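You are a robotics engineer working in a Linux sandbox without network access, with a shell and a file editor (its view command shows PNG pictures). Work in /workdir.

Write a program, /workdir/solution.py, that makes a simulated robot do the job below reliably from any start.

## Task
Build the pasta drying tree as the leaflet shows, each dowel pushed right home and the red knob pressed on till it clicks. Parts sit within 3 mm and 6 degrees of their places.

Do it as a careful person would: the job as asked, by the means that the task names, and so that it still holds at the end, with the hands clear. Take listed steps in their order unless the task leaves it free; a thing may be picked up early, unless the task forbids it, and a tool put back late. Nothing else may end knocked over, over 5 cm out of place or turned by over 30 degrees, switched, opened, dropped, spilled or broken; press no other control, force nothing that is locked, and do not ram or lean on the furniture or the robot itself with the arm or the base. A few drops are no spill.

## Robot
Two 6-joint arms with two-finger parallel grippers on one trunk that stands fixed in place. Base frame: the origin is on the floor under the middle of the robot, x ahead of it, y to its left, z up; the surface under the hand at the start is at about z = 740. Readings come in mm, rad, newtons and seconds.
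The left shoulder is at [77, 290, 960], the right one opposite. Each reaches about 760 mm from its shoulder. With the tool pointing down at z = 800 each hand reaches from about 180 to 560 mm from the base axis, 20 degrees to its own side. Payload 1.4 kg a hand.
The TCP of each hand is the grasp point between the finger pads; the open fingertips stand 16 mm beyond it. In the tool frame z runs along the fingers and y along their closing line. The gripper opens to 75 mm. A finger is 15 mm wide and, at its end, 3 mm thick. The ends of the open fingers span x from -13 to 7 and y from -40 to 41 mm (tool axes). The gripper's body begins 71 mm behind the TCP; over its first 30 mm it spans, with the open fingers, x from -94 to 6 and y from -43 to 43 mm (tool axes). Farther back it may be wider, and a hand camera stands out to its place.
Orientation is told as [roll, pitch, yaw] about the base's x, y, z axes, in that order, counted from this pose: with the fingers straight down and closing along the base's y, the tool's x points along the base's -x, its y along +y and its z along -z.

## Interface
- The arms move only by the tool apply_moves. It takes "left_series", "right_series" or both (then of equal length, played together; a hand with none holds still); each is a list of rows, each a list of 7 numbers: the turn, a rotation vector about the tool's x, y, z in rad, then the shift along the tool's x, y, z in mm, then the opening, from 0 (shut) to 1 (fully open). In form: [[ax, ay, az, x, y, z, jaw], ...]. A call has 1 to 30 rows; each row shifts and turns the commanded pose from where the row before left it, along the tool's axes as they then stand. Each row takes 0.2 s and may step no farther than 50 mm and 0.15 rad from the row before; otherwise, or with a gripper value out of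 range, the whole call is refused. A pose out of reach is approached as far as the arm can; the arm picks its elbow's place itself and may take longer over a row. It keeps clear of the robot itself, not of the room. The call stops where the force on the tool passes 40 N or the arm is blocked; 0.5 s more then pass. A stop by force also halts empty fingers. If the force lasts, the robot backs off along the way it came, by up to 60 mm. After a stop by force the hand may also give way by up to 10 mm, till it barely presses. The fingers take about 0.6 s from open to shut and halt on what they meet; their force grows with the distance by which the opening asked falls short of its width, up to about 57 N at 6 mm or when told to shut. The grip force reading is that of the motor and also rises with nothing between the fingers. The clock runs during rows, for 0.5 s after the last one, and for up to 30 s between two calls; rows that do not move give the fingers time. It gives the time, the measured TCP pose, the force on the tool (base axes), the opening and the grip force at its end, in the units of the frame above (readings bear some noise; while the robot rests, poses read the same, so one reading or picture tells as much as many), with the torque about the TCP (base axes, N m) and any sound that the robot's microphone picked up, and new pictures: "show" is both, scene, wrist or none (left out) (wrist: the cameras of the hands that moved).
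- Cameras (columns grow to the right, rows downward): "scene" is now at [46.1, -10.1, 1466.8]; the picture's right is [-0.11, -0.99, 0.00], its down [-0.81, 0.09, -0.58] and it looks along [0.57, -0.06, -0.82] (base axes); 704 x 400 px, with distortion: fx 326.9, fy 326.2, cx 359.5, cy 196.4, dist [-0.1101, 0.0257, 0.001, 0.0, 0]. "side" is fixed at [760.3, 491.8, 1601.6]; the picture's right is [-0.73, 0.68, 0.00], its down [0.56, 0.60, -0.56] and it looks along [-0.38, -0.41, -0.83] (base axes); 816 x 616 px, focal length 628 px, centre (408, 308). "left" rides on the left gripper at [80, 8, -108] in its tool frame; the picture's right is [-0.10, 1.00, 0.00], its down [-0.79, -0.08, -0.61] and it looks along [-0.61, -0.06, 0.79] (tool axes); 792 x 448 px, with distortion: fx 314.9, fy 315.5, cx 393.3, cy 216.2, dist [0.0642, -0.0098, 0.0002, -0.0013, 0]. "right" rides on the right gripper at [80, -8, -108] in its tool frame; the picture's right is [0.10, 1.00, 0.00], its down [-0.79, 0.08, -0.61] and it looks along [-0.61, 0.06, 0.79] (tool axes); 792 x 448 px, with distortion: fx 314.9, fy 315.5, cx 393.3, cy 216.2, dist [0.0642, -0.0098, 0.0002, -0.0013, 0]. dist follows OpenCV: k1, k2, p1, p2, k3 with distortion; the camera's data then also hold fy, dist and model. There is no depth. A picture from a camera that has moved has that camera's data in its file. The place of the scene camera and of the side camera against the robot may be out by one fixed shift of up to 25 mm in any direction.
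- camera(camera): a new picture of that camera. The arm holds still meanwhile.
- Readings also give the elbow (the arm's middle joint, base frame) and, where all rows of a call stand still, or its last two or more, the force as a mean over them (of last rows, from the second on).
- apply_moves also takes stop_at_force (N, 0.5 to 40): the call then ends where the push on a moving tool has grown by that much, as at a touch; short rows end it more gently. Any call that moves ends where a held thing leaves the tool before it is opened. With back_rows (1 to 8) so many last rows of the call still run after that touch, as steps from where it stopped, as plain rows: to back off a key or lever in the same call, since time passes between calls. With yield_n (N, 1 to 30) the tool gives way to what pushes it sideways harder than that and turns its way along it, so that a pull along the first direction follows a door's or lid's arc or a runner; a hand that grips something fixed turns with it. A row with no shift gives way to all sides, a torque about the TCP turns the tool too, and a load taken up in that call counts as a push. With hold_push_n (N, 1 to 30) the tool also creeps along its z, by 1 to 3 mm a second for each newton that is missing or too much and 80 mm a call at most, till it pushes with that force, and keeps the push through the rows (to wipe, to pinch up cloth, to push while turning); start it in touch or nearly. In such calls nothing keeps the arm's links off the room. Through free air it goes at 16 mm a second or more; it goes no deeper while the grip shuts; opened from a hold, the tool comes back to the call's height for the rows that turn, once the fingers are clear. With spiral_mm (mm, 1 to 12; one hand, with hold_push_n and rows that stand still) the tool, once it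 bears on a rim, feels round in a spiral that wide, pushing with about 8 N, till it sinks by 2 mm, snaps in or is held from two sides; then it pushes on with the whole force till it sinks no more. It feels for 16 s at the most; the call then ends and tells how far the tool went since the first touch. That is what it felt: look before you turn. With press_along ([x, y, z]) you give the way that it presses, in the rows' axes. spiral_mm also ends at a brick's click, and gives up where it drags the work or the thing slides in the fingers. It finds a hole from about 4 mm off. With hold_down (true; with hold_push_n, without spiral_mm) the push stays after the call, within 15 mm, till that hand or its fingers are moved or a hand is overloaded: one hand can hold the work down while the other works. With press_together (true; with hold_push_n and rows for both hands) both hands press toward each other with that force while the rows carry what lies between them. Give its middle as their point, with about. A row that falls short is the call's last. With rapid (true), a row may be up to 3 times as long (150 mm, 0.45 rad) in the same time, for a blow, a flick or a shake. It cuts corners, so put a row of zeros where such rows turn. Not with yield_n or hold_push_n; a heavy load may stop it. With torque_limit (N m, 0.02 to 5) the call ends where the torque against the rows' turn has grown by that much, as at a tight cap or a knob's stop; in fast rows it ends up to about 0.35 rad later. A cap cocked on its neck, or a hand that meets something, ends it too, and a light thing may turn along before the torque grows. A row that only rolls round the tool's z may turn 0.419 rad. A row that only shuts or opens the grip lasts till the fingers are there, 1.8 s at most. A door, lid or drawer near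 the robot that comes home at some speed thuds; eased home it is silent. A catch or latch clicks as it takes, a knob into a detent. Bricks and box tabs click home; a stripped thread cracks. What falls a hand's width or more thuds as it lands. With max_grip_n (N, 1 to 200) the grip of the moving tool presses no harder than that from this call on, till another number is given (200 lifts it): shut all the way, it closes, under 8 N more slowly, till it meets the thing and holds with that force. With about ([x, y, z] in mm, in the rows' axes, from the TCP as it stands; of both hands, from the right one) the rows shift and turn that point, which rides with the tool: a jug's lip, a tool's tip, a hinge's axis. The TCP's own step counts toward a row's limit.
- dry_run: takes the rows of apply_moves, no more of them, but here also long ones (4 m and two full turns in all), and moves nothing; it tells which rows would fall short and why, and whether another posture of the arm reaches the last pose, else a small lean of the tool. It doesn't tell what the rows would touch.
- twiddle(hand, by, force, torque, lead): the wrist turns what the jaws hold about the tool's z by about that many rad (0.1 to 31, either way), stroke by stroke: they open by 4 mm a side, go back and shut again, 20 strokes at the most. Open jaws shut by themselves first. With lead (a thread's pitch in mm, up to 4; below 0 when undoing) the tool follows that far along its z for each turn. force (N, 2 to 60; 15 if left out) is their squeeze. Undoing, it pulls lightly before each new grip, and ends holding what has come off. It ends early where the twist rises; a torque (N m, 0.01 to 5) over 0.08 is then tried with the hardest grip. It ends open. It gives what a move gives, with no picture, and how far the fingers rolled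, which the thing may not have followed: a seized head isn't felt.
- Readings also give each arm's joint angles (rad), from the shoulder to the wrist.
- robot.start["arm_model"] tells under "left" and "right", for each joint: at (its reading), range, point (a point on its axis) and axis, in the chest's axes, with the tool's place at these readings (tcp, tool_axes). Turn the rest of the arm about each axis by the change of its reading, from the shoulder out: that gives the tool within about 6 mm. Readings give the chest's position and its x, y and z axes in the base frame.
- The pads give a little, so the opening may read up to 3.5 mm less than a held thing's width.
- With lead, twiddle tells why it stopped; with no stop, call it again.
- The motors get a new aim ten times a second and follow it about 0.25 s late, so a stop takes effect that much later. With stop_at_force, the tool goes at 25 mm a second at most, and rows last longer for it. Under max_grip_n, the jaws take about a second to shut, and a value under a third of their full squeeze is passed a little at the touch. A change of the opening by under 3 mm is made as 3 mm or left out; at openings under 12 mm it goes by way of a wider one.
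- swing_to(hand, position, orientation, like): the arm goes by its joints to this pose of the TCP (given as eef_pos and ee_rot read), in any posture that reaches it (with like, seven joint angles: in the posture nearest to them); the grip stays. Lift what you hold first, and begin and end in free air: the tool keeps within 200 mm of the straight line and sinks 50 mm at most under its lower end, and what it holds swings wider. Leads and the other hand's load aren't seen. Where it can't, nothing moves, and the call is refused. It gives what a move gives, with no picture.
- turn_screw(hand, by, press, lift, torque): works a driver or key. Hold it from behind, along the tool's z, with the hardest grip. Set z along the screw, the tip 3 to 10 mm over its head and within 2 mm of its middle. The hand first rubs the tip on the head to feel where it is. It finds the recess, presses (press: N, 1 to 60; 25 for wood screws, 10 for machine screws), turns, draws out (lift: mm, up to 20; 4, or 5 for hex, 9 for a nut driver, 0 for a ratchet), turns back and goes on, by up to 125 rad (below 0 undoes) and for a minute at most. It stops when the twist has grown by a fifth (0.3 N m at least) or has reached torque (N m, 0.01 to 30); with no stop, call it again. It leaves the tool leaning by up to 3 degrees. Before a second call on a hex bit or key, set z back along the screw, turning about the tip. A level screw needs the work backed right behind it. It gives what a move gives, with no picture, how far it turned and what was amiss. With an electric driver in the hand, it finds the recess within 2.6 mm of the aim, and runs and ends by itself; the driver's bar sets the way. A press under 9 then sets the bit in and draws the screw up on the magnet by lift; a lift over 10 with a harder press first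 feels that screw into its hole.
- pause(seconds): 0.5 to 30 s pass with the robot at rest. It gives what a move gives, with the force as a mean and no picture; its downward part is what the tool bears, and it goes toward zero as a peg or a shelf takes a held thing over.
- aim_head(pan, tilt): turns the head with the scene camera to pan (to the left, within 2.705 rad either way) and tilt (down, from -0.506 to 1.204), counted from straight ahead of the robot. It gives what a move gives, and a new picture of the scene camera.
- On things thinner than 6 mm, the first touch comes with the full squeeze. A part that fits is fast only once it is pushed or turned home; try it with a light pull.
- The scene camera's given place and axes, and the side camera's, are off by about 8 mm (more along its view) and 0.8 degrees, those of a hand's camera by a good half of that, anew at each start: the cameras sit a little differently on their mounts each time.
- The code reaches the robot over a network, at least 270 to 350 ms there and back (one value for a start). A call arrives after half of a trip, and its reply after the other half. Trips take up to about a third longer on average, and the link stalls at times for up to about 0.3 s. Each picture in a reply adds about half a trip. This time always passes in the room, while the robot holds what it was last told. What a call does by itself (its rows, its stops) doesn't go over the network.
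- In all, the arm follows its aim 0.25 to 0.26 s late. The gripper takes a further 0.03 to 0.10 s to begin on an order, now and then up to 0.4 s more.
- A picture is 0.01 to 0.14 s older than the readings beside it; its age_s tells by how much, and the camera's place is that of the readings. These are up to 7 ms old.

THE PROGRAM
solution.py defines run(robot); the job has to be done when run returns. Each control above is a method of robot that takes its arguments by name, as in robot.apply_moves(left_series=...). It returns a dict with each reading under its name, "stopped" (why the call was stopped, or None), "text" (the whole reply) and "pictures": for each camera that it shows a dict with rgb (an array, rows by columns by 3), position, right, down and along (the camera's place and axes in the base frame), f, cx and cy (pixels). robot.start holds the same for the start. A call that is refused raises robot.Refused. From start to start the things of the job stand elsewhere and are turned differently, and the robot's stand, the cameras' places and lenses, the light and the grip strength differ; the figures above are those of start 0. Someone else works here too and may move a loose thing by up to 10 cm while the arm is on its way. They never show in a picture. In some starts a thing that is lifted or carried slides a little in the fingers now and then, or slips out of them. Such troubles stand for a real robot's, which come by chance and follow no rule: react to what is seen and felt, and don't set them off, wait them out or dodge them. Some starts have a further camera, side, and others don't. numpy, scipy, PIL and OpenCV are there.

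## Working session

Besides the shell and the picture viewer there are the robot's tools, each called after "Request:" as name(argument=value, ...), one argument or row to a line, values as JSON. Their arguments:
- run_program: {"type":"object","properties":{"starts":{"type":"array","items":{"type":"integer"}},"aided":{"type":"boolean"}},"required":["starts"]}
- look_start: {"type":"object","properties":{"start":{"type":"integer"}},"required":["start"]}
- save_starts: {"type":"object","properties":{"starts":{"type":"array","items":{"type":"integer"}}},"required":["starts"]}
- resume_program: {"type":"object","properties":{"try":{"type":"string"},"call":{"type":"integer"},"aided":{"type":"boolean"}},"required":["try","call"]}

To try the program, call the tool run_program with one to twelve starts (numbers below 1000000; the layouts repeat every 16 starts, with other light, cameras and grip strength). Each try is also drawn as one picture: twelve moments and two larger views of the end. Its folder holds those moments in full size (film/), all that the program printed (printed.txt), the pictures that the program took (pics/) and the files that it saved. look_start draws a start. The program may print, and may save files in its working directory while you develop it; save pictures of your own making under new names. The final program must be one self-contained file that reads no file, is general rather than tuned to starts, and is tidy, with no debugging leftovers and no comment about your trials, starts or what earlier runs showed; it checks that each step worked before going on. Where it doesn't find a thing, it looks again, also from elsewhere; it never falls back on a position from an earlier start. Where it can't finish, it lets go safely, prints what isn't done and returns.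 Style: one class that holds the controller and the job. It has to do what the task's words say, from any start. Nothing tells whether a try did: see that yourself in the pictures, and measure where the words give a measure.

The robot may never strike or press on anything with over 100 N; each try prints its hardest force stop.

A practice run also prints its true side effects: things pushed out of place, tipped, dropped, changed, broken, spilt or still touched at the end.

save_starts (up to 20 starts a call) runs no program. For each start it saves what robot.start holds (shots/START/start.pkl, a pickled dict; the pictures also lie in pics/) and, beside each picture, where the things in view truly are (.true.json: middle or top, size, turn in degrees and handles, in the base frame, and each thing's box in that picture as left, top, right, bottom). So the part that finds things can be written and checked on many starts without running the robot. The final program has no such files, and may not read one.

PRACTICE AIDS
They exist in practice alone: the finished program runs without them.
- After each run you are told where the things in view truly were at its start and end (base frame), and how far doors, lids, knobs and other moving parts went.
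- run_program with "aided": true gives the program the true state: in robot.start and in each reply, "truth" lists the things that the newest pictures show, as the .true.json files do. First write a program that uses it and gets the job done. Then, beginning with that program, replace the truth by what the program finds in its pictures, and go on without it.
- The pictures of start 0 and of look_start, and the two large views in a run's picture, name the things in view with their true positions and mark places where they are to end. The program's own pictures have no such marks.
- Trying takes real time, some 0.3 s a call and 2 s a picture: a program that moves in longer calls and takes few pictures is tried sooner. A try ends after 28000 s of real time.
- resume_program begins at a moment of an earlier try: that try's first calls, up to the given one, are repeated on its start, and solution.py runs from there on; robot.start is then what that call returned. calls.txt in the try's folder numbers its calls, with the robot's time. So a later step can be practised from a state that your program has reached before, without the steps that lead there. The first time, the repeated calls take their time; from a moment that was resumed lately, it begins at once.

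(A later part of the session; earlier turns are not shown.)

```bash
cd /workdir/dev; cat src/55_survey* src/60_motion*
```

```text
    # ------------------------------------------------------------------------------------------ finding things

    def find_table(self, view):
        """Finds the table top by its colour, and the leaflet as the large grey patch that stands on it."""
        x, y = np.meshgrid(np.arange(100, 1100, 10.0), np.arange(-900, 900, 10.0), indexing='ij')
        cells = np.stack([x, y, np.full(x.shape, TABLE)], -1)
        points = carry(inverse(self.pose('scene')), cells)
        colour = np.log(sample(cv2.blur(view.image, (3, 3)), project(view, points)) + 5)
        hue = colour - colour.mean(-1, keepdims=True)
        usual = np.median(hue[(x > 300) & (x < 600) & (y > -400) & (y < 200)], 0)
        alike = length(hue - usual) < max(0.08, 0.55 * length(usual))
        self.table = ConvexHull(cells[largest_blob(alike & in_picture(view, points), 3)][:, :2]).equations
        patch = cells[largest_blob(~alike & (hue[..., 0] - hue[..., 2] < 0.35) & (self.inside_table(cells) > 0) & (x > 400), 3)]
        if len(patch) > 60:
            angles = np.arange(-45, 46, 2) * DEGREE
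            depths = patch[:, :2] @ np.array([np.cos(angles), np.sin(angles)])
            fronts = depths < np.percentile(depths, 2, axis=0) + 15
            best = np.argmax(fronts.sum(0))
            self.spot('leaflet', frame(patch[fronts[:, best]].mean(0)) @ spin(Z, angles[best]) @ shift(x=-10), view)

    def inside_table(self, points):
        """How far points lie inside the table's edge."""
        return -(points[..., :2] @ self.table[:, :2].T + self.table[:, 2]).max(-1)

    def search(self, view, tone, thing, way, fallen=False):
        """Tries a thing in one stance all over the table, a fallen one also on the bars: gives poses and scores, the best first."""
        eye, middle = self.pose(view.camera), carry(way.pose, thing.middle)
        x, y = np.meshgrid(np.arange(100, 1000, thing.pitch), np.arange(-850, 850, thing.pitch))
        cells = np.stack([x, y, np.full(x.shape, TABLE)], -1)
        for name in [name for name in BARS if fallen and name in self.things()]:
            apart = np.abs(carry(inverse(self.pose(name)), cells))
            cells[np.all(apart[..., :2] < KINDS[name].boxes[0][1][:2], -1), 2] = TABLE + BAR_HEIGHT
        points = carry(inverse(eye), cells + middle[2] * Z)
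        pixels = project(view, points)
        red, green, blue = np.moveaxis(np.log(sample(cv2.blur(view.image, (3, 3)), pixels) + 5), -1, 0)
        likely = red - green > 0.55 if thing is KNOB else red - blue > 0.2
        leaflet = [blocker for name, blocker in self.blockers(view.camera).items() if name == 'leaflet']
        shown = visible(view, points.reshape(-1, 3), leaflet).reshape(likely.shape)
        free = np.isfinite(sample(tone, pixels)) | (cells[..., 2] > TABLE)
        spots = cells[likely & shown & free & (self.inside_table(cells) > -15)]
        rate = partial(relief, view, tone) if fallen else partial(contrast, tone)
        turned = spin(Z, way.turns) @ shift(*-middle[:2]) @ way.pose
        found = [scan(view, eye, rate, thing, turned, spots[first:first + 500]) for first in range(0, len(spots), 500)]
        poses, scores = (np.concatenate(part) for part in zip((frame()[None], [-1]), *found))
        order = np.argsort(-scores)
        return poses[order], scores[order]

    def has_fallen(self, name):
        return name in self.left_at and (name in self.dropped or name in self.seats)

    def touches(self, name, pose):
        return self.clearance(place_balls(pose, KINDS[name].balls), self.layout(name)) < 6

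    def places(self, view, tone, name):
        """Where a picture most likely shows a lost part, for each way in which it may rest: scores and poses."""
        found, fallen = [], self.has_fallen(name)
        least = 0.3 if name in self.parents.values() or fallen else 0.5
        for way in STANCES[name]:
            poses, scores = self.search(view, tone, KINDS[name], way, fallen)
            if fallen:
                scores -= (length(poses[:, :3, 3] - self.left_at[name]) / 1000) ** 2
            best = poses[np.argmax(scores)]
            if scores.max() > least and (not way.propped or self.touches(name, best)):
                found += [(scores.max(), pose) for pose in best @ way.alike]
            if found and not fallen:
                break
        return found

    def choose_place(self, name, places, view):
        """Of several places of a lost part, the one whose edges fit best and which a close look has not refuted."""
        state, scores = (dict(self.values), dict(self.parents), set(self.lost)), []
        self.put(name, None, frame(), spread(0, 0))
        covariance = self.covariance
        for score, pose in places:
            self.covariance = covariance.copy()
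            self.spot(name, pose, view)
            sights = self.sights([view], [name])
            self.fit(sights)
            refuted = sum(length(pose[:3, 2] - bad[:3, 2]) < 0.5 for other, bad in self.refuted if other == name)
            scores.append(2 * score + self.merit(sights) + self.judge(sights).get(name, 0) - 0.3 * refuted)
            self.values, self.parents, self.lost = (type(part)(part) for part in state)
        self.covariance = covariance
        return places[np.argmax(scores)][1]

    def spot(self, name, pose, view, fallen=False):
        """Enters a thing at a pose from a picture, so that it shares that camera's error. A fallen one may lean on another."""
        thing, eye = KINDS[name], self.pose(view.camera)
        doubt = level_spread(pose, 8, (20, 20, 12 if name in POSTS and stands(pose) else 3))
        ray = unit(carry(inverse(pose), eye[:3, 3]) - thing.middle)
        doubt[:3, :3] += np.outer(ray, ray) * 300 ** 2
        self.put(name, view.camera, inverse(eye) @ pose, doubt)
        self.hang(name, None)
        leans = (fallen or self.has_fallen(name) or name in POSTS and not stands(pose)) and self.touches(name, pose)
        self.rest(name, self.pose(name), 15 if leans else 0.2)
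        self.lost.discard(name)
        self.unchecked.add(name)

    def rest(self, name, pose, doubt):
        """Tells the filter that a thing lies as high and as level as at this pose."""
        self.pin(name, None, pose, level_spread(pose, (1e3, 1e3, doubt), (doubt / 2, doubt / 2, 1e3)))

    def bed(self, name):
        """Tells the filter that a thing touches the table, unless it was seen to lie on something else."""
        pose = self.pose(name)
        height = carry(pose, KINDS[name].fine.points)[:, 2].min() - TABLE
        if height < 10:
            self.loosen(name, spread(abs(height), 0))
            self.rest(name, shift(z=-height) @ pose, 0.3)

    def jog(self, name, shift_doubt, turn_doubt):
        """Allows for a thing's having slid on the table."""
        self.loosen(name, level_spread(self.pose(name), (shift_doubt, shift_doubt, 0), (0, 0, turn_doubt)))

    def refit(self, name, views):
        """Looks for a held part that may have slid between the pads, from several first guesses. Gives its support."""
        sights, values, covariance, fits = self.sights(views, [name]), self.values, self.covariance, []
        if not sights:
            return 1.0
        lengthwise = spread(np.where(KINDS[name].boxes[0][1] > 40, 6, 0.3), 0.3)
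        turns = [0] if name == 'knob' else np.arange(-18, 19, 6) * DEGREE
        for turn, slack in [(0, 0)] + [(turn, 1) for turn in turns]:
            self.values, self.covariance = {**values, name: spin(Y, turn) @ values[name]}, covariance.copy()
            turned = adjoint(inverse(self.values[name]))
            for doubt in (turned @ spread((6, 0.5, 6), (1, 4, 1)) @ turned.T, lengthwise) if slack else [0]:
                self.loosen(name, doubt)
                self.fit(sights)
            merit, support = self.merit(sights), self.judge(sights).get(name, 1)
            fits.append((merit + 0.3 * support - 0.08 * slack, support, self.values, self.covariance))
            if not slack and min(merit, support) > 0.75:
                break
        _, support, *best = max(fits, key=lambda fit: fit[0])
        self.values, self.covariance = best if support > FOUND else (values, covariance)
        return support

    def rattle(self):
        """Allows for the joined parts' having moved within the play of their joints."""
        for name, join in self.placed.items():
            self.loosen(name if self.parents[name] == join.base else join.base, join.wobble ** 2 * spread(0.8, (0.5, 0.5, 1.2)))
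            self.pin(name, join.base, self.seats[name], spread(0.35, (0.9, 0.9, 3.0)))

    def loose(self):
        return [name for name in self.parts() if self.parents[name] is None]

    def missing(self):
        return [name for name in self.lost if KINDS[name].tracked]

    def on_seat(self, name):
        """Whether a part was last known on its seat, but not yet found to be home."""
        return name in self.seats and name not in self.placed and self.parents[name] in KINDS

    def unexplained(self, view):
        """A picture's tone, blanked where it shows parts that are accounted for."""
        tone = view.tone.copy()
        for name in KINDS:
            if name in self.parts() or self.on_seat(name) and self.parents[name] in self.parts():
                blank(view, self.pose(view.camera), tone, KINDS[name], self.pose(name))
        return tone

    def pick_out(self, view):
        """Looks in one picture for all the parts that are lost."""
        eye, tone, found = self.pose(view.camera), self.unexplained(view), {}
        if 'rack' not in self.lost:
            blank(view, eye, tone, RACK, self.pose('rack'))
        for name in ('foot', 'cross', 'drilled', 'plain', 'knob'):
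            if name in self.lost and not (name != 'foot' and 'foot' in self.lost and self.parents.get('cross') == 'foot'):
                places = self.places(view, tone, name)
                if places:
                    found[name] = places[0][1] if len(places) == 1 else self.choose_place(name, places, view)
                    blank(view, eye, tone, KINDS[name], found[name])
        if 'foot' in found and 'cross' in found:
            bars = (found['foot'] @ spin(Z, np.pi / 2), found['cross'])
            nearby = shift(*mesh((-4, 0, 4), (-8, -4, 0, 4, 8)))
            holes = [max(darkness(view, CROSS, pose) for pose in inverse(eye) @ bar @ nearby) for bar in bars]
            if holes[0] > holes[1]:
                found['cross'], found['foot'] = bars[0], bars[1] @ spin(Z, np.pi / 2)
        elif 'foot' in found and self.parents.get('cross') == 'foot':
            turn = heading(found['foot'][:3, 0]) - heading(self.pose('foot')[:3, 0])
            found['foot'] = found['foot'] @ spin(Z, wrapped(turn, np.pi / 2) - turn)
        for name, pose in found.items():
            self.spot(name, pose, view)
        if 'foot' not in self.lost:
            found.update(self.pick_out_dowels(view, self.unexplained(view)))
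        for name in found:
            self.doubt(self.see([view], [name]), [name])
            self.jog(name, 1.5, 0.5)
        if 'rack' in self.lost and not self.lost.intersection(DOWELS):
            middles = np.array([carry(self.pose(name), DOWEL.middle) for name in DOWELS])
            self.spot('rack', shift(*middles.mean(0)[:2], TABLE) @ spin(Z, heading(self.pose(DOWELS[0])[:3, 2])), view)

    def pick_out_dowels(self, view, tone):
        """Enters the lost dowels that a picture shows, on their rest or wherever they have fallen."""
        missing, found = [name for name in DOWELS if name in self.lost], {}
        if not missing:
            return found
        poses, scores = self.search(view, tone, DOWEL, ON_RACK)
        poses = poses[scores > 0.45]
        while missing and len(poses):
            name = missing.pop(0)
            found[name], middle, fallen = poses[0], carry(poses[0], DOWEL.middle), False
            if 'rack' not in self.lost:
                on_rack = inverse(self.pose('rack')) @ poses[0]
                fallen = abs(on_rack[0, 2]) < 0.99 or np.any(np.abs(carry(on_rack, DOWEL.middle)[:2]) > (40, 160))
            ray = middle - self.pose(view.camera)[:3, 3]
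            self.spot(name, frame(fallen * ray * (5 - RACK_HEIGHT) / ray[2]) @ poses[0], view, fallen)
            apart = np.abs(carry(inverse(poses[0]), carry(poses, DOWEL.middle)) - DOWEL.middle)
            poses = poses[(apart[:, 1] > 25) | (apart[:, 2] > 150)]
        return found

    def doubt(self, seen, names):
        """Gives up those of the named things that were not where they should have shown."""
        self.lost.update(self.unseen(names, seen))

    # ------------------------------------------------------------------------------------------ room to move

    def posture(self, hand, poses):
        """The joint readings at which the hand truly has these poses."""
        return joints_at(hand, poses @ inverse(self.values[f'{hand} hand'])) - self.values[f'{hand} arm']

    def layout(self, *but):
        """The poses of all things but the named ones and what rides on them."""
        return {name: self.pose(name) for name in self.things() if not set(but).intersection(self.lineage(name))}

    def cargo(self, name):
        """The balls that fill a thing and all that rides on it, in the frame of that thing or hand."""
        back = inverse(self.pose(name))
        return np.vstack([np.zeros((0, 4))] + [place_balls(back @ self.pose(other), KINDS[other].balls)
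                                               for other in self.riders(name)])

    def body(self, hand, joints, gap, cargo):
        """The balls that fill an arm in these postures: those of the fingers and their load, and all the others."""
        arm = arm_at(hand, joints + self.values[f'{hand} arm'])
        tool = arm.tool @ self.values[f'{hand} hand']
        return (place_balls(tool, np.vstack([finger_balls(gap), cargo])),
                np.concatenate([place_balls(tool, HAND_BALLS), link_balls(arm)], -2))

    def balls(self, hand):
        """The room that an arm claims from the other one."""
        ends, rest = self.body(hand, self.joints[hand], self.gap[hand], self.cargo(f'{hand} hand'))
        return np.vstack([ends, rest + (0, 0, 0, ARM_GUARD)])

    def room(self, hand, joints, gap, layout, cargo=np.zeros((0, 4)), touch=(), other=None):
        """How far an arm keeps from everything in each posture. The fingers may touch the things named in touch."""
        ends, rest = self.body(hand, joints, gap, cargo)
        whole = np.concatenate([ends, rest], -2)
        gaps = [(whole[..., 2] - whole[..., 3]).min(-1) - TABLE, gap_to_box(whole, *ROBOT_PLATE), gap_to_box(whole, *ROBOT_MAST)]
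        gaps.append(gap_to_box(whole[..., :-sum(map(len, LINK_BALLS)), :], frame(SHOULDER[hand]), ARM_FOOT))
        for name, pose in layout.items():
            gaps += [gap_to_box(rest if name in touch else whole, pose @ centre, half) for centre, half in KINDS[name].boxes]
        if other is not None:
            gaps.append(gap_to_balls(whole, other))
        return np.where(leeway(joints) < 0, -50, np.min(gaps, 0))

    def route(self, hand, goal, margin=22.0):
        """Postures that lead from the present one to goal, clear of everything; none if no way is found."""
        start = np.clip(self.joints[hand], JOINT_LOW + 1e-3, JOINT_HIGH - 1e-3)
        setting = dict(gap=max(self.gap[hand], self.jaw[hand]), layout=self.layout(f'{hand} hand'),
                       cargo=self.cargo(f'{hand} hand'), other=self.balls(OTHER[hand]))
        ends = np.array([start, goal])
        end_room = self.room(hand, ends, **setting)

        def travel(a, b):
            return length((a - b) * JOINT_LEVER)

        def clear(a, b):
            way = np.linspace(a, b, int(travel(a, b) / 12) + 2)
            needed = np.minimum(margin, (end_room - 1 + 0.08 * travel(way[:, None], ends)).min(1))
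            return np.all(self.room(hand, way, **setting) >= needed)

        if clear(start, goal):
            return [goal]
        random = np.random.default_rng(int(margin))
        scatter = random.normal(0, 0.35, (1200, 6)) * random.uniform(0.3, 1.5, (1200, 1))
        vias = start + random.uniform(-0.1, 1.1, (1200, 1)) * (goal - start) + scatter
        over_table = np.all(np.abs(arm_at(hand, vias).tool[:, :3, 3] - (400, 0, 950)) < (300, 560, 300), 1)
        vias = vias[over_table & (self.room(hand, vias, **setting) > margin + 5)]
        vias = vias[np.argsort(travel(vias, start) + travel(vias, goal))]
        vias = np.vstack([vias[:130], vias[130::4]])
        out, back = [], []
        for via in vias:
            leaves, arrives = clear(start, via), clear(via, goal)
            if leaves and arrives:
                return [via, goal]
            out += [via] * bool(leaves)
            back += [via] * bool(arrives)
        pairs = sorted(((a, b) for a in out for b in back), key=lambda p: travel(start, p[0]) + travel(*p) + travel(p[1], goal))
        for a, b in pairs[:200]:
            if clear(a, b):
                return [a, b, goal]
        return self.route(hand, goal, margin / 2) if margin > 10 else []

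    # ------------------------------------------------------------------------------------------ moving

    def send(self, ways):
        """Leads the hands' aims through these postures, a row each, and lets them come to rest."""
        count = max(map(len, ways.values())) + 1
        ways = {hand: np.vstack([self.aim[hand], way, np.repeat(way[-1:], count - len(way), 0)]) for hand, way in ways.items()}
        for first in range(0, count, 30):
            parts, series = {hand: way[first:first + 31] for hand, way in ways.items()}, {}
            for hand, part in parts.items():
                tools = arm_at(hand, part).tool
                steps = [twist_of(step).tolist() for step in inverse(tools[:-1]) @ tools[1:]]
                series[f'{hand}_series'] = [[*step[3:], *step[:3], self.jaw[hand] / FULL_GAP] for step in steps]
            reply = self.robot.apply_moves(**series)
            self.read(reply)
            self.snapped |= bool(re.search('heard:.*(snap|click)', reply['text']))
            short = re.search(r'out of reach.*?row (\d+)', reply['text'])
            for hand, part in parts.items():
                row = int(short[1]) if short else len(part) + 1
                self.aim[hand] = self.joints[hand] if reply['stopped'] else part[min(row, len(part)) - 1:row + 1].mean(0)
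            if reply['stopped'] or short:
                raise RuntimeError(reply['stopped'] or 'the robot cut a move short')

    def paced(self, hand, way, stride):
        """Picks rows from a dense way: easing in and out, and stride mm long at the most."""
        way = np.vstack([self.aim[hand], way])
        tools = arm_at(hand, way).tool
        steps = inverse(tools[:-1]) @ tools[1:]
        turns = Rotation.from_matrix(steps[:, :3, :3]).magnitude()
        along = np.r_[0, np.cumsum(np.maximum(length(steps[:, :3, 3]), 300 * turns) + 1e-6)]
        shares = np.linspace(0, 1, int(1.5 * along[-1] / stride) + 2)[1:]
        return np.column_stack([np.interp(along[-1] * shares ** 2 * (3 - 2 * shares), along, column) for column in way.T])

    def aims(self, hand, way):
        """The aims under which the soft, rubbing joints follow a way of postures."""
        lead = np.clip((way - np.vstack([self.joints[hand], way[:-1]])) * len(way) / 1e-3, -1, 1)
        return way + self.trim[hand] + JOINT_FRICTION * lead

    def travel(self, hand, goal):
        """Goes to a posture, round whatever is in the way."""
        corners = [self.joints[hand], *self.route(hand, goal)]
        if len(corners) < 2:
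            raise RuntimeError(f'the {hand} arm finds no free way')
        for start, end in zip(corners, corners[1:]):
            self.send({hand: self.paced(hand, self.aims(hand, np.linspace(start, end, 30)[1:]), 38)})

    def slide(self, hand, pose, stride=15.0):
        """Goes straight to a pose."""
        way = self.posture(hand, glide(self.pose(f'{hand} hand'), pose, np.linspace(0, 1, 13)[1:]))
        if leeway(way).min() < -0.04:
            raise RuntimeError(f'the {hand} arm does not reach')
        self.send({hand: self.paced(hand, self.aims(hand, way), stride)})

    def nudge(self, hand, pose, tolerance=0.7):
        """Goes straight to a pose in free air, and trims the aim until the readings agree."""
        goal = self.posture(hand, pose)
        self.slide(hand, pose)
        for _ in range(3):
            miss = twist_of(inverse(arm_at(hand, goal).tool) @ arm_at(hand, self.joints[hand]).tool)
            if length(miss * (1, 1, 1, 120, 120, 120)) < tolerance:
                break
            self.trim[hand] = self.trim[hand] + 0.7 * np.clip(goal - self.joints[hand], -0.03, 0.03)
            self.send({hand: self.aims(hand, goal[None])})

    def advance(self, hand, way):
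        """Shifts a hand's aim along a vector at an even pace, so that what the joints bear stays the same."""
        shares = np.linspace(0, 1, int(length(way) / 3) + 2)
        postures = self.posture(hand, frame(np.outer(shares, way)) @ self.pose(f'{hand} hand'))
        self.send({hand: self.aim[hand] + postures[1:] - postures[0]})

    def lead(self, hand, joints, point, force):
        """By how much the joints' aims must lead these postures for the hand to push with this force at this point."""
        arm = arm_at(hand, joints + self.values[f'{hand} arm'])
        return np.cross(arm.axes, point - arm.points) @ force / JOINT_STIFFNESS

    def lean(self, postures, point, forces):
        """Makes hands push from these postures with these forces; they get there in step, and bend a little."""
        leads = {hand: self.lead(hand, joints, point, forces[hand]) for hand, joints in postures.items()}
        share = LONGEST_LEAD / max([LONGEST_LEAD] + [np.abs(lead).max() for lead in leads.values()])
        aims = {hand: joints + self.trim[hand] + share * leads[hand] for hand, joints in postures.items()}
        ways = {hand: length((aim - self.aim[hand]) * JOINT_LEVER) for hand, aim in aims.items()}
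        for hand, way in ways.items():
            self.loosen(f'{hand} hand', spread(0.03 * way, 0.01 * way))
        if max(ways.values(), default=0) > 1:
            self.send({hand: np.linspace(self.aim[hand], aim, 3 + int(max(ways.values()) / 8))[1:] for hand, aim in aims.items()})

    def relax(self):
        """Lets the hands stop pushing where they are."""
        busy = [hand for hand in HANDS if hand in self.taken or np.abs(self.aim[hand] - self.joints[hand]).max() > 0.03]
        self.lean({hand: self.joints[hand] for hand in busy}, np.zeros(3), dict.fromkeys(busy, np.zeros(3)))

    def set_jaws(self, hand, gap):
        self.jaw[hand] = gap
        self.send({hand: self.aim[hand][None]})

    def park(self, hand):
        """Takes a hand out of the way, unless it holds something."""
        goal = joints_at(hand, PARK[hand])
        if hand not in self.taken and length(goal - self.joints[hand]) > 0.1:
            self.travel(hand, goal)

    def withdraw(self, hand):
        """Draws an empty hand out of a tight place: back along its fingers, or else upward."""
        now = self.pose(f'{hand} hand')
        poses = np.array([now, now @ shift(z=-STAND_OFF), shift(z=STAND_OFF) @ now])
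        room = self.room(hand, self.posture(hand, poses), self.gap[hand], self.layout(), other=self.balls(OTHER[hand]))
        if room[0] < 20 and room[1:].max() > room[0]:
            self.slide(hand, poses[1 if room[1] > room[0] else 2])

    def watch(self, hand, point, distance, pitch, through=(), drop=0.0):
        """Brings a hand's camera to where it has a free view of a point, and leaves the other arm room to sink by drop."""
        bearing = heading(point - SHOULDER[hand])
        yaws, pitches, ranges = mesh(np.arange(-75, 76, 15) * DEGREE, np.arange(0, 76, 12.5) * DEGREE, distance * np.array([1, 1.2, 1.5, 1.9]))
        sight = self.values[hand][:3, 3] + np.outer(ranges, (-np.sin(0.35), 0, np.cos(0.35)))
        poses = frame(point) @ hand_down(pitches, bearing + yaws) @ frame(-sight)
        joints = self.posture(hand, poses)
        other = np.vstack([self.balls(OTHER[hand]) + (0, 0, -share * drop, 10) for share in (0, 1)])
        room = self.room(hand, joints, self.gap[hand], self.layout(f'{hand} hand'), other=other)
        costs = strain(joints) + 2 * (pitches - pitch) ** 2 + 2 * (ranges / distance - 1) + np.clip(35 - room, 0, None) / 15
        for k in [k for k in np.argsort(costs) if room[k] > 15][:60]:
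            eye = poses[k] @ self.values[hand]
            before = carry(inverse(eye), point) * (1 - 32 / ranges[k])
            if any(hidden(carry(inverse(pose), before[None]), inverse(pose)[:3, 3], solids, 8)[0]
                   for name, (solids, pose, _) in self.blockers(hand, eye).items() if name not in (f'{hand} hand', *through)):
                continue
            if self.route(hand, joints[k]):
                self.travel(hand, joints[k])
                return True
        return False
```

```bash
cd /workdir/dev; cat src/70_steps* src/75_carry*
```

```text
    # ------------------------------------------------------------------------------------------ getting ready

    def get_ready(self):
        """Parks the hands, measures where their cameras sit, and finds the table."""
        for hand in HANDS:
            views = [view_of(hand, self.robot.start['pictures'][hand])]
            self.travel(hand, joints_at(hand, shift(z=20) @ glide(self.pose(f'{hand} hand'), PARK[hand], [0.5])[0]))
            views.append(self.photo(hand))
            self.park(hand)
            self.find_mount(hand, views + [self.photo(hand)])
        self.find_table(self.overview(0.0))
        self.survey()

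    def overview(self, pan):
        view = view_of('scene', self.robot.aim_head(pan=pan, tilt=1.0)['pictures']['scene'])
        self.values['neck'] = view.given
        return view

    def survey(self):
        """Looks over the table till every part is found: from the head, then from the hands. What is nowhere else is on its seat."""
        for hand in HANDS:
            self.park(hand)
        for pan in (0.0, -0.35, 0.35):
            view = self.overview(pan)
            self.doubt(self.see([view]), self.loose())
            self.pick_out(view)
            if not self.missing():
                break
        if pan:
            self.overview(0.0)
        for hand, point in LOOKOUTS:
            if self.missing() and hand not in self.taken and self.watch(hand, np.array(point), 380, 0.3, KINDS):
                view = self.photo(hand)
                self.see([view])
                self.pick_out(view)
                self.park(hand)
        self.lost -= set(filter(self.on_seat, self.lost))

    def glance(self):
        """Looks whether a loose part has been moved meanwhile, and if so, where to."""
        self.doubt(self.see([self.photo('scene')]), self.loose())
        if self.missing():
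            self.survey()

    def free_hands(self):
        return [hand for hand in HANDS if hand not in self.taken]

    def inspect(self, name):
        """Takes a close look at a thing with a hand's camera."""
        middle = carry(self.pose(name), KINDS[name].middle)
        for hand in sorted(self.free_hands(), key=lambda hand: length(middle - SHOULDER[hand])):
            if length(self.pose(f'{OTHER[hand]} hand')[:3, 3] - middle) < 350:
                self.park(OTHER[hand])
            if self.watch(hand, middle + 0.5 * (middle[2] - TABLE) * Z, 240, 0.45, [*self.riders(name), *self.dropped]):
                view = self.photo(hand)
                self.jog(name, 4, 2)
                seen = self.see([view])
                if (name in POSTS or self.has_fallen(name)) and seen.get(name, 0) > FOUND:
                    self.find_turn(name, view)
                    self.bed(name)
                    seen = self.see([view], [name])
                if name in seen and not self.unseen([name], seen):
                    self.unchecked.discard(name)
                    return
        self.lost.add(name)
        self.refuted.append((name, self.pose(name)))
        raise RuntimeError(f'the {KINDS[name].label} is not where it was')

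    def make_sure(self, name):
        """Sees to it that the place of a thing is known from close by."""
        if name not in self.things():
            self.survey()
        if name not in self.things():
            raise RuntimeError(f'the {KINDS[name].label} is nowhere to be seen')
        if name in self.unchecked:
            self.inspect(name)

    def unseen(self, names, seen):
        """Those of the named things that did not show. The parts of the tree are judged as one."""
        tree = {name: seen[name] for name in ('foot', *self.placed) if name in seen}
        return [name for name in names if (np.mean([*tree.values()]) if name in tree else seen.get(name, 1)) <= FOUND]

    def follow(self, names, *cameras):
        """Looks, allowing for the named things' having slid a little. Gives those of them that are not to be found."""
        views = [self.photo(camera) for camera in cameras]
        carried = [name for name in names if self.parents[name] not in (None, *KINDS) and self.riders(name) == [name]]
        seen = self.see(views, [part for part in self.parts() if part not in carried])
        for name in [name for name in names if seen.get(name, 1) <= FOUND]:
            root = [node for node in self.lineage(name) if node in KINDS][-1]
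            if self.on_seat(name):
                self.loosen(name, spread((0.3, 0.3, 8), 2))
            if self.parents[root] is None:
                self.jog(root, 10, 6)
            else:
                self.loosen(root, spread(6, 7))
            before, again = self.pose(root), self.see(views, self.riders(root))
            jump = length((self.pose(root) - before)[:3, 3])
            seen.update({part: support - max(0.2, jump / 60) for part, support in again.items()})
        seen.update({name: self.refit(name, views) for name in carried})
        return self.unseen(names, seen)

    def confirm(self, names, *cameras):
        """Looks, and gives up the step unless the named things are where they were thought to be."""
        missing = self.follow(names, *cameras)
        self.lost.update(name for name in missing if self.parents[name] is None or self.on_seat(name))
        if missing:
            raise RuntimeError(f'the {KINDS[missing[0]].label} is not where it was')

    # ------------------------------------------------------------------------------------------ planning

    def ease(self, hand, holds, opening, layout, away, touch=()):
        """The cost of each of these poses for a hand that comes along its fingers, and can go by the vector away."""
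        joints = self.posture(hand, np.array([holds, holds @ shift(z=-STAND_OFF), frame(away) @ holds]))
        costs, reached = np.full(holds.shape[:-2], np.inf), leeway(joints).min(0) > 0.02
        if reached.any():
            room = self.room(hand, joints[:2, reached], opening, layout, touch=touch).min(0)
            costs[reached] = np.where(room > 1, strain(joints[:, reached]).mean(0) + np.clip(10 - room, 0, None) / 10, np.inf)
        for bad in self.bad_holds:
            costs += 2 * (np.abs((holds - bad) * (60, 60, 60, 1)).max((-1, -2)) < 8)
        return costs

    def plan(self, name, goals, costs=0.0, away=LIFT * Z, hands=HANDS, grips=None, pose=None):
        """The best hand and grip for taking a thing to one of the goals, or None. costs are added by goal and grip."""
        grips, twins, plans = grips or GRIPS[name], KINDS[name].twins, []
        pose = self.pose(name) if pose is None else pose
        for hand in [hand for hand in self.free_hands() if hand in hands]:
            taking = self.ease(hand, (pose @ twins)[:, None] @ grips.poses, grips.opening, {**self.layout(), name: pose}, LIFT * Z, [name])
            usable = np.isfinite(taking).any(0)
            if usable.any() and len(goals):
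                putting = np.full((len(goals), len(usable)), np.inf)
                putting[:, usable] = self.ease(hand, goals[:, None] @ grips.poses[usable], grips.opening, self.layout(name), away)
                putting += costs
                totals = grips.costs + taking.min(0) + putting.min(0)
                best = np.argmin(totals)
                plans.append(Box(hand=hand, grip=grips.poses[best], width=grips.widths[best], weak=grips.weak[best], opening=grips.opening,
                                 cost=totals[best], twin=twins[np.argmin(taking[:, best])], goal=np.argmin(putting[:, best])))
        return min((plan for plan in plans if np.isfinite(plan.cost)), key=lambda plan: plan.cost, default=None)

    def clearance(self, balls, layout):
        """How far sets of balls keep from the things of a layout and from the table's edge."""
        gaps = [gap_to_box(balls, pose @ centre, half) for name, pose in layout.items() for centre, half in KINDS[name].boxes]
        return np.min(gaps + [(self.inside_table(balls) - balls[..., 3]).min(-1) + 20, gap_to_box(balls, *ROBOT_PLATE)], 0)

    def free_places(self, name, stance):
        """Poses in which a thing can rest off the building site: first those that are handy and far from the table's edge."""
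        x, y, turns = mesh(np.arange(230, 560, 30), np.arange(-500, 301, 30), np.arange(0, 360, 30) * DEGREE)
        poses = shift(x, y, TABLE) @ spin(Z, turns) @ shift(*-carry(stance, KINDS[name].middle)[:2]) @ stance
        balls = place_balls(poses, KINDS[name].balls)
        room = self.clearance(balls, self.layout(name))
        free = (room > 30) & ((length(balls[..., :2] - self.site) - balls[..., 3]).min(-1) > KEEP_OFF.get(name, SITE_RADIUS) + 10)
        shoulder = SHOULDER[PUSHER if name in DOWELS else HOLDER]
        costs = (np.abs(length(np.c_[x, y] - shoulder[:2]) - 330) / 60 + np.clip(80 - room, 0, None) / 20
                 + np.clip(170 - self.inside_table(np.c_[x, y]), 0, None) / 35 + length(np.c_[x, y] - self.pose(name)[:2, 3]) / 300)
        return poses[[k for k in np.argsort(costs, kind='stable') if free[k]]]

    # ------------------------------------------------------------------------------------------ carrying

    def take_hold(self, name, plan):
        """Closes a hand on a thing, looking at it on the way in."""
        hand = plan.hand
        self.park(OTHER[hand])
        self.relabel(name, plan.twin)
        self.jaw[hand] = plan.opening
        self.travel(hand, self.posture(hand, self.pose(name) @ plan.grip @ shift(z=-STAND_OFF)))
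        self.confirm([name], hand)
        self.slide(hand, self.pose(name) @ plan.grip @ shift(z=-22))
        self.confirm([name], hand)
        self.bad_holds.append(self.pose(name) @ plan.grip)
        self.nudge(hand, self.pose(name) @ plan.grip, 1.2)
        if length(self.miss(f'{hand} hand', name, plan.grip)[:3]) > 6:
            raise RuntimeError(f'the hand does not get to the {KINDS[name].label}')
        self.taken[hand] = Box(name=name, plan=plan, origin=self.pose(name), join=None)
        self.set_jaws(hand, 0.0)
        if not self.holds(hand):
            raise RuntimeError(f'the fingers missed the {KINDS[name].label}')
        self.bad_holds.pop()

    def holds(self, hand):
        width = self.taken[hand].plan.width
        return width - 5 < self.gap[hand] < width + 3

    def check_load(self, hand, *cameras):
        """Makes sure that a thing is still in the fingers, and measures how it lies in them."""
        name = self.taken[hand].name
        if not self.holds(hand):
            raise RuntimeError(f'the {KINDS[name].label} has slipped out')
        self.loosen(name, spread(1.5, 1.5))
        self.confirm([name], *cameras)

    def can_put(self, hand, poses):
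        """At which of these poses the hand can leave the thing that it holds, as that now lies in the fingers."""
        held = self.taken[hand]
        joints = self.posture(hand, self.holding(hand, poses))
        return self.room(hand, joints, held.plan.opening, self.layout(held.name)) > 0

    def check_grip(self, hand, pose):
        """Gives up the step if a thing has slid so far in the fingers that it cannot be put at this pose."""
        held = self.taken[hand]
        slid = twist_of(self.values[held.name] @ held.plan.grip)
        if length(slid * (1, 1, 1, 50, 50, 50)) > 6 and not self.can_put(hand, pose):
            raise RuntimeError(f'the {KINDS[held.name].label} has slid too far in the fingers')

    def pick_up(self, name, plan):
        self.take_hold(name, plan)
        self.hang(name, f'{plan.hand} hand')
        self.nudge(plan.hand, shift(z=LIFT) @ self.pose(f'{plan.hand} hand'), 5.0)
        self.check_load(plan.hand, plan.hand)

    def let_go(self, hand):
        """Opens the fingers and draws them back."""
        held = self.taken.pop(hand)
        self.left_at[held.name] = self.pose(f'{hand} hand')[:3, 3]
        self.set_jaws(hand, held.plan.opening)
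        back = self.pose(f'{hand} hand') @ shift(z=-STAND_OFF)
        if leeway(self.posture(hand, back)) > -0.04:
            self.slide(hand, back, 20)
        self.trim[hand] = np.zeros(6)

    def holding(self, hand, pose):
        """The pose of a hand at which the thing that it holds has this pose."""
        return pose @ inverse(self.values[self.taken[hand].name])

    def ground(self, name, pose):
        """Tells the filter that a thing now rests on the table, as it would at this pose."""
        self.uproot(name, None)
        self.loosen(name, spread(2, 2))
        self.rest(name, pose, 0.05)

    def set_down(self, hand, pose):
        """Puts a held thing down. One that has slid too far for that is righted by its touching down."""
        held = self.taken[hand]
        self.travel(hand, self.posture(hand, shift(z=LIFT) @ pose @ held.plan.grip))
        self.loosen(held.name, spread(1.5, 1.5))
        self.follow([held.name], hand)
        goal = self.holding(hand, pose) if self.can_put(hand, pose) else pose @ held.plan.grip
        self.nudge(hand, shift(z=6) @ goal, 1.5)
        self.slide(hand, shift(z=-3) @ goal, 5)
        self.follow([held.name], hand)
        self.ground(held.name, pose)
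        self.let_go(hand)
        self.confirm([held.name], hand)

    def is_handy(self, name, pose):
        """Whether a part that lay at this pose could be taken from there to where it belongs."""
        goals = shift(*self.site, TABLE + HEIGHTS[name]) @ SPINS if name in HEIGHTS else pose[None]
        hands = [PUSHER] if name in DOWELS else [HOLDER] if name == 'knob' else HANDS
        return self.plan(name, goals, hands=hands, pose=pose) is not None

    def ways_aside(self, name, pose, grips):
        """Yields plans for moving a thing to a free place, each with that place; those to a handy place come first."""
        others = []
        for goals in np.array_split(self.free_places(name, pose)[:480], 40):
            plan = self.plan(name, goals, grips=grips)
            if plan:
                others.append((plan, goals[plan.goal]))
                goals = goals[[self.is_handy(name, goal) for goal in goals]]
                plan = self.plan(name, goals, grips=grips)
            if plan:
                yield plan, goals[plan.goal]
        yield from others

    def resting_poses(self, name):
        """How a thing may be put down: as it should rest, or else in a way from which that can be reached."""
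        now = self.pose(name)
        if name in DOWELS:
            return [shift(z=5) @ LAID]
        if name in POSTS and not stands(now):
            return [frame(), TOPPLED @ spin(Z, wrapped(heading(now[2, :2]), np.pi / 4) - heading(now[2, :2]))]
        if name == 'knob' and not stands(now):
            return [frame(), ROLLED, ROLLED @ FLIP]
        if name == 'cross' and not stands(now):
            return [frame(), on_edge(40 * DEGREE) @ (frame() if now[2, 0] < 0 else FLIP)]
        return [frame()]

    def put_aside(self, name):
        """Moves a thing to a free place, and rights it as far as it can."""
        self.make_sure(name)
        for pose in self.resting_poses(name):
            for grips in filter(None, (GRIPS[name], SPARE_GRIPS.get(name))):
                for plan, place in self.ways_aside(name, pose, grips):
                    self.pick_up(name, plan)
                    return self.set_down(plan.hand, place)
        self.tow(name)

    def hooks(self, hand, name, end):
        """The best way for a fingertip to get behind one end of a bar and draw it towards the site: its cost and poses."""
        pose, (centre, half) = self.pose(name), KINDS[name].boxes[0]
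        outward = end * pose[:3, np.argmax(half)]
        far = np.cross(Z, outward) * np.sign(np.cross(Z, outward) @ (pose[:3, 3] - (*BEST_SITE, TABLE)))
        corner = carry(pose, centre[:3, 3]) + half.max() * outward + np.median(half) * far
        insets, sides, yaws, pitches, rolls = mesh((-4, 0, 6, 15), (-1, 1), *(np.arange(*span) * DEGREE for span in (
            (-42, 43, 7), (-40, 81, 5), (-75, 76, 15))))
        holds = (frame(corner + 16 * far - np.outer(insets, outward)) @ hand_down(pitches, heading(corner - SHOULDER[hand]) + yaws)
                 @ spin(Z, rolls) @ shift(-2, sides * (FULL_GAP / 2 + 1), -13))
        moves = np.array([14 * outward + LIFT * Z, 14 * outward, 0 * Z, -30 * far - 22 * outward, -130 * far - 50 * outward])
        reached = np.flatnonzero(leeway(self.posture(hand, frame(moves[:2, None]) @ holds)).min(0) > 0.03)
        reached = reached[self.room(hand, self.posture(hand, holds[reached]), FULL_GAP, {name: pose}) > 0]
        ways = frame(moves[:, None]) @ holds[reached]
        joints = self.posture(hand, ways)
        room = self.room(hand, joints, FULL_GAP, self.layout(name)).min(0)
        costs = np.where(room > 4, strain(joints).mean(0) + np.clip(10 - room, 0, None) / 4 - insets[reached] / 5, np.inf)
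        return (costs.min(), hand, inverse(pose) @ ways[:, np.argmin(costs)]) if len(costs) else (np.inf, hand, None)

    def tow(self, name):
        """Draws a bar or a fallen post that no hand can grip towards the site, with a fingertip hooked behind one of its ends."""
        ways = [self.hooks(hand, name, end) for hand in self.free_hands() for end in (-1, 1)
                if name in BARS or name in POSTS and not stands(self.pose(name))]
        cost, hand, way = min(ways, key=lambda entry: entry[0], default=(np.inf, None, None))
        if not np.isfinite(cost):
            raise RuntimeError(f'no hand reaches the {KINDS[name].label}')
        self.park(OTHER[hand])
        self.jaw[hand] = FULL_GAP
        self.travel(hand, self.posture(hand, self.pose(name) @ way[0]))
        self.confirm([name], hand)
        self.nudge(hand, self.pose(name) @ way[1], 1.5)
        self.confirm([name], hand)
        way = self.pose(name) @ way
        self.lost.add(name)
        for pose in (*way[2:], shift(z=LIFT) @ way[-1]):
            self.slide(hand, pose, 8)

    def fetch(self, name, goals, **options):
        """Picks a thing up with a grip that suits one of the goals; if need be it is first laid down more handily."""
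        for _ in range(5):
            self.make_sure(name)
            plan = self.plan(name, goals, **options)
            if plan:
                self.pick_up(name, plan)
                return plan
            self.put_aside(name)
        raise RuntimeError(f'there is no grip on the {KINDS[name].label}')
```

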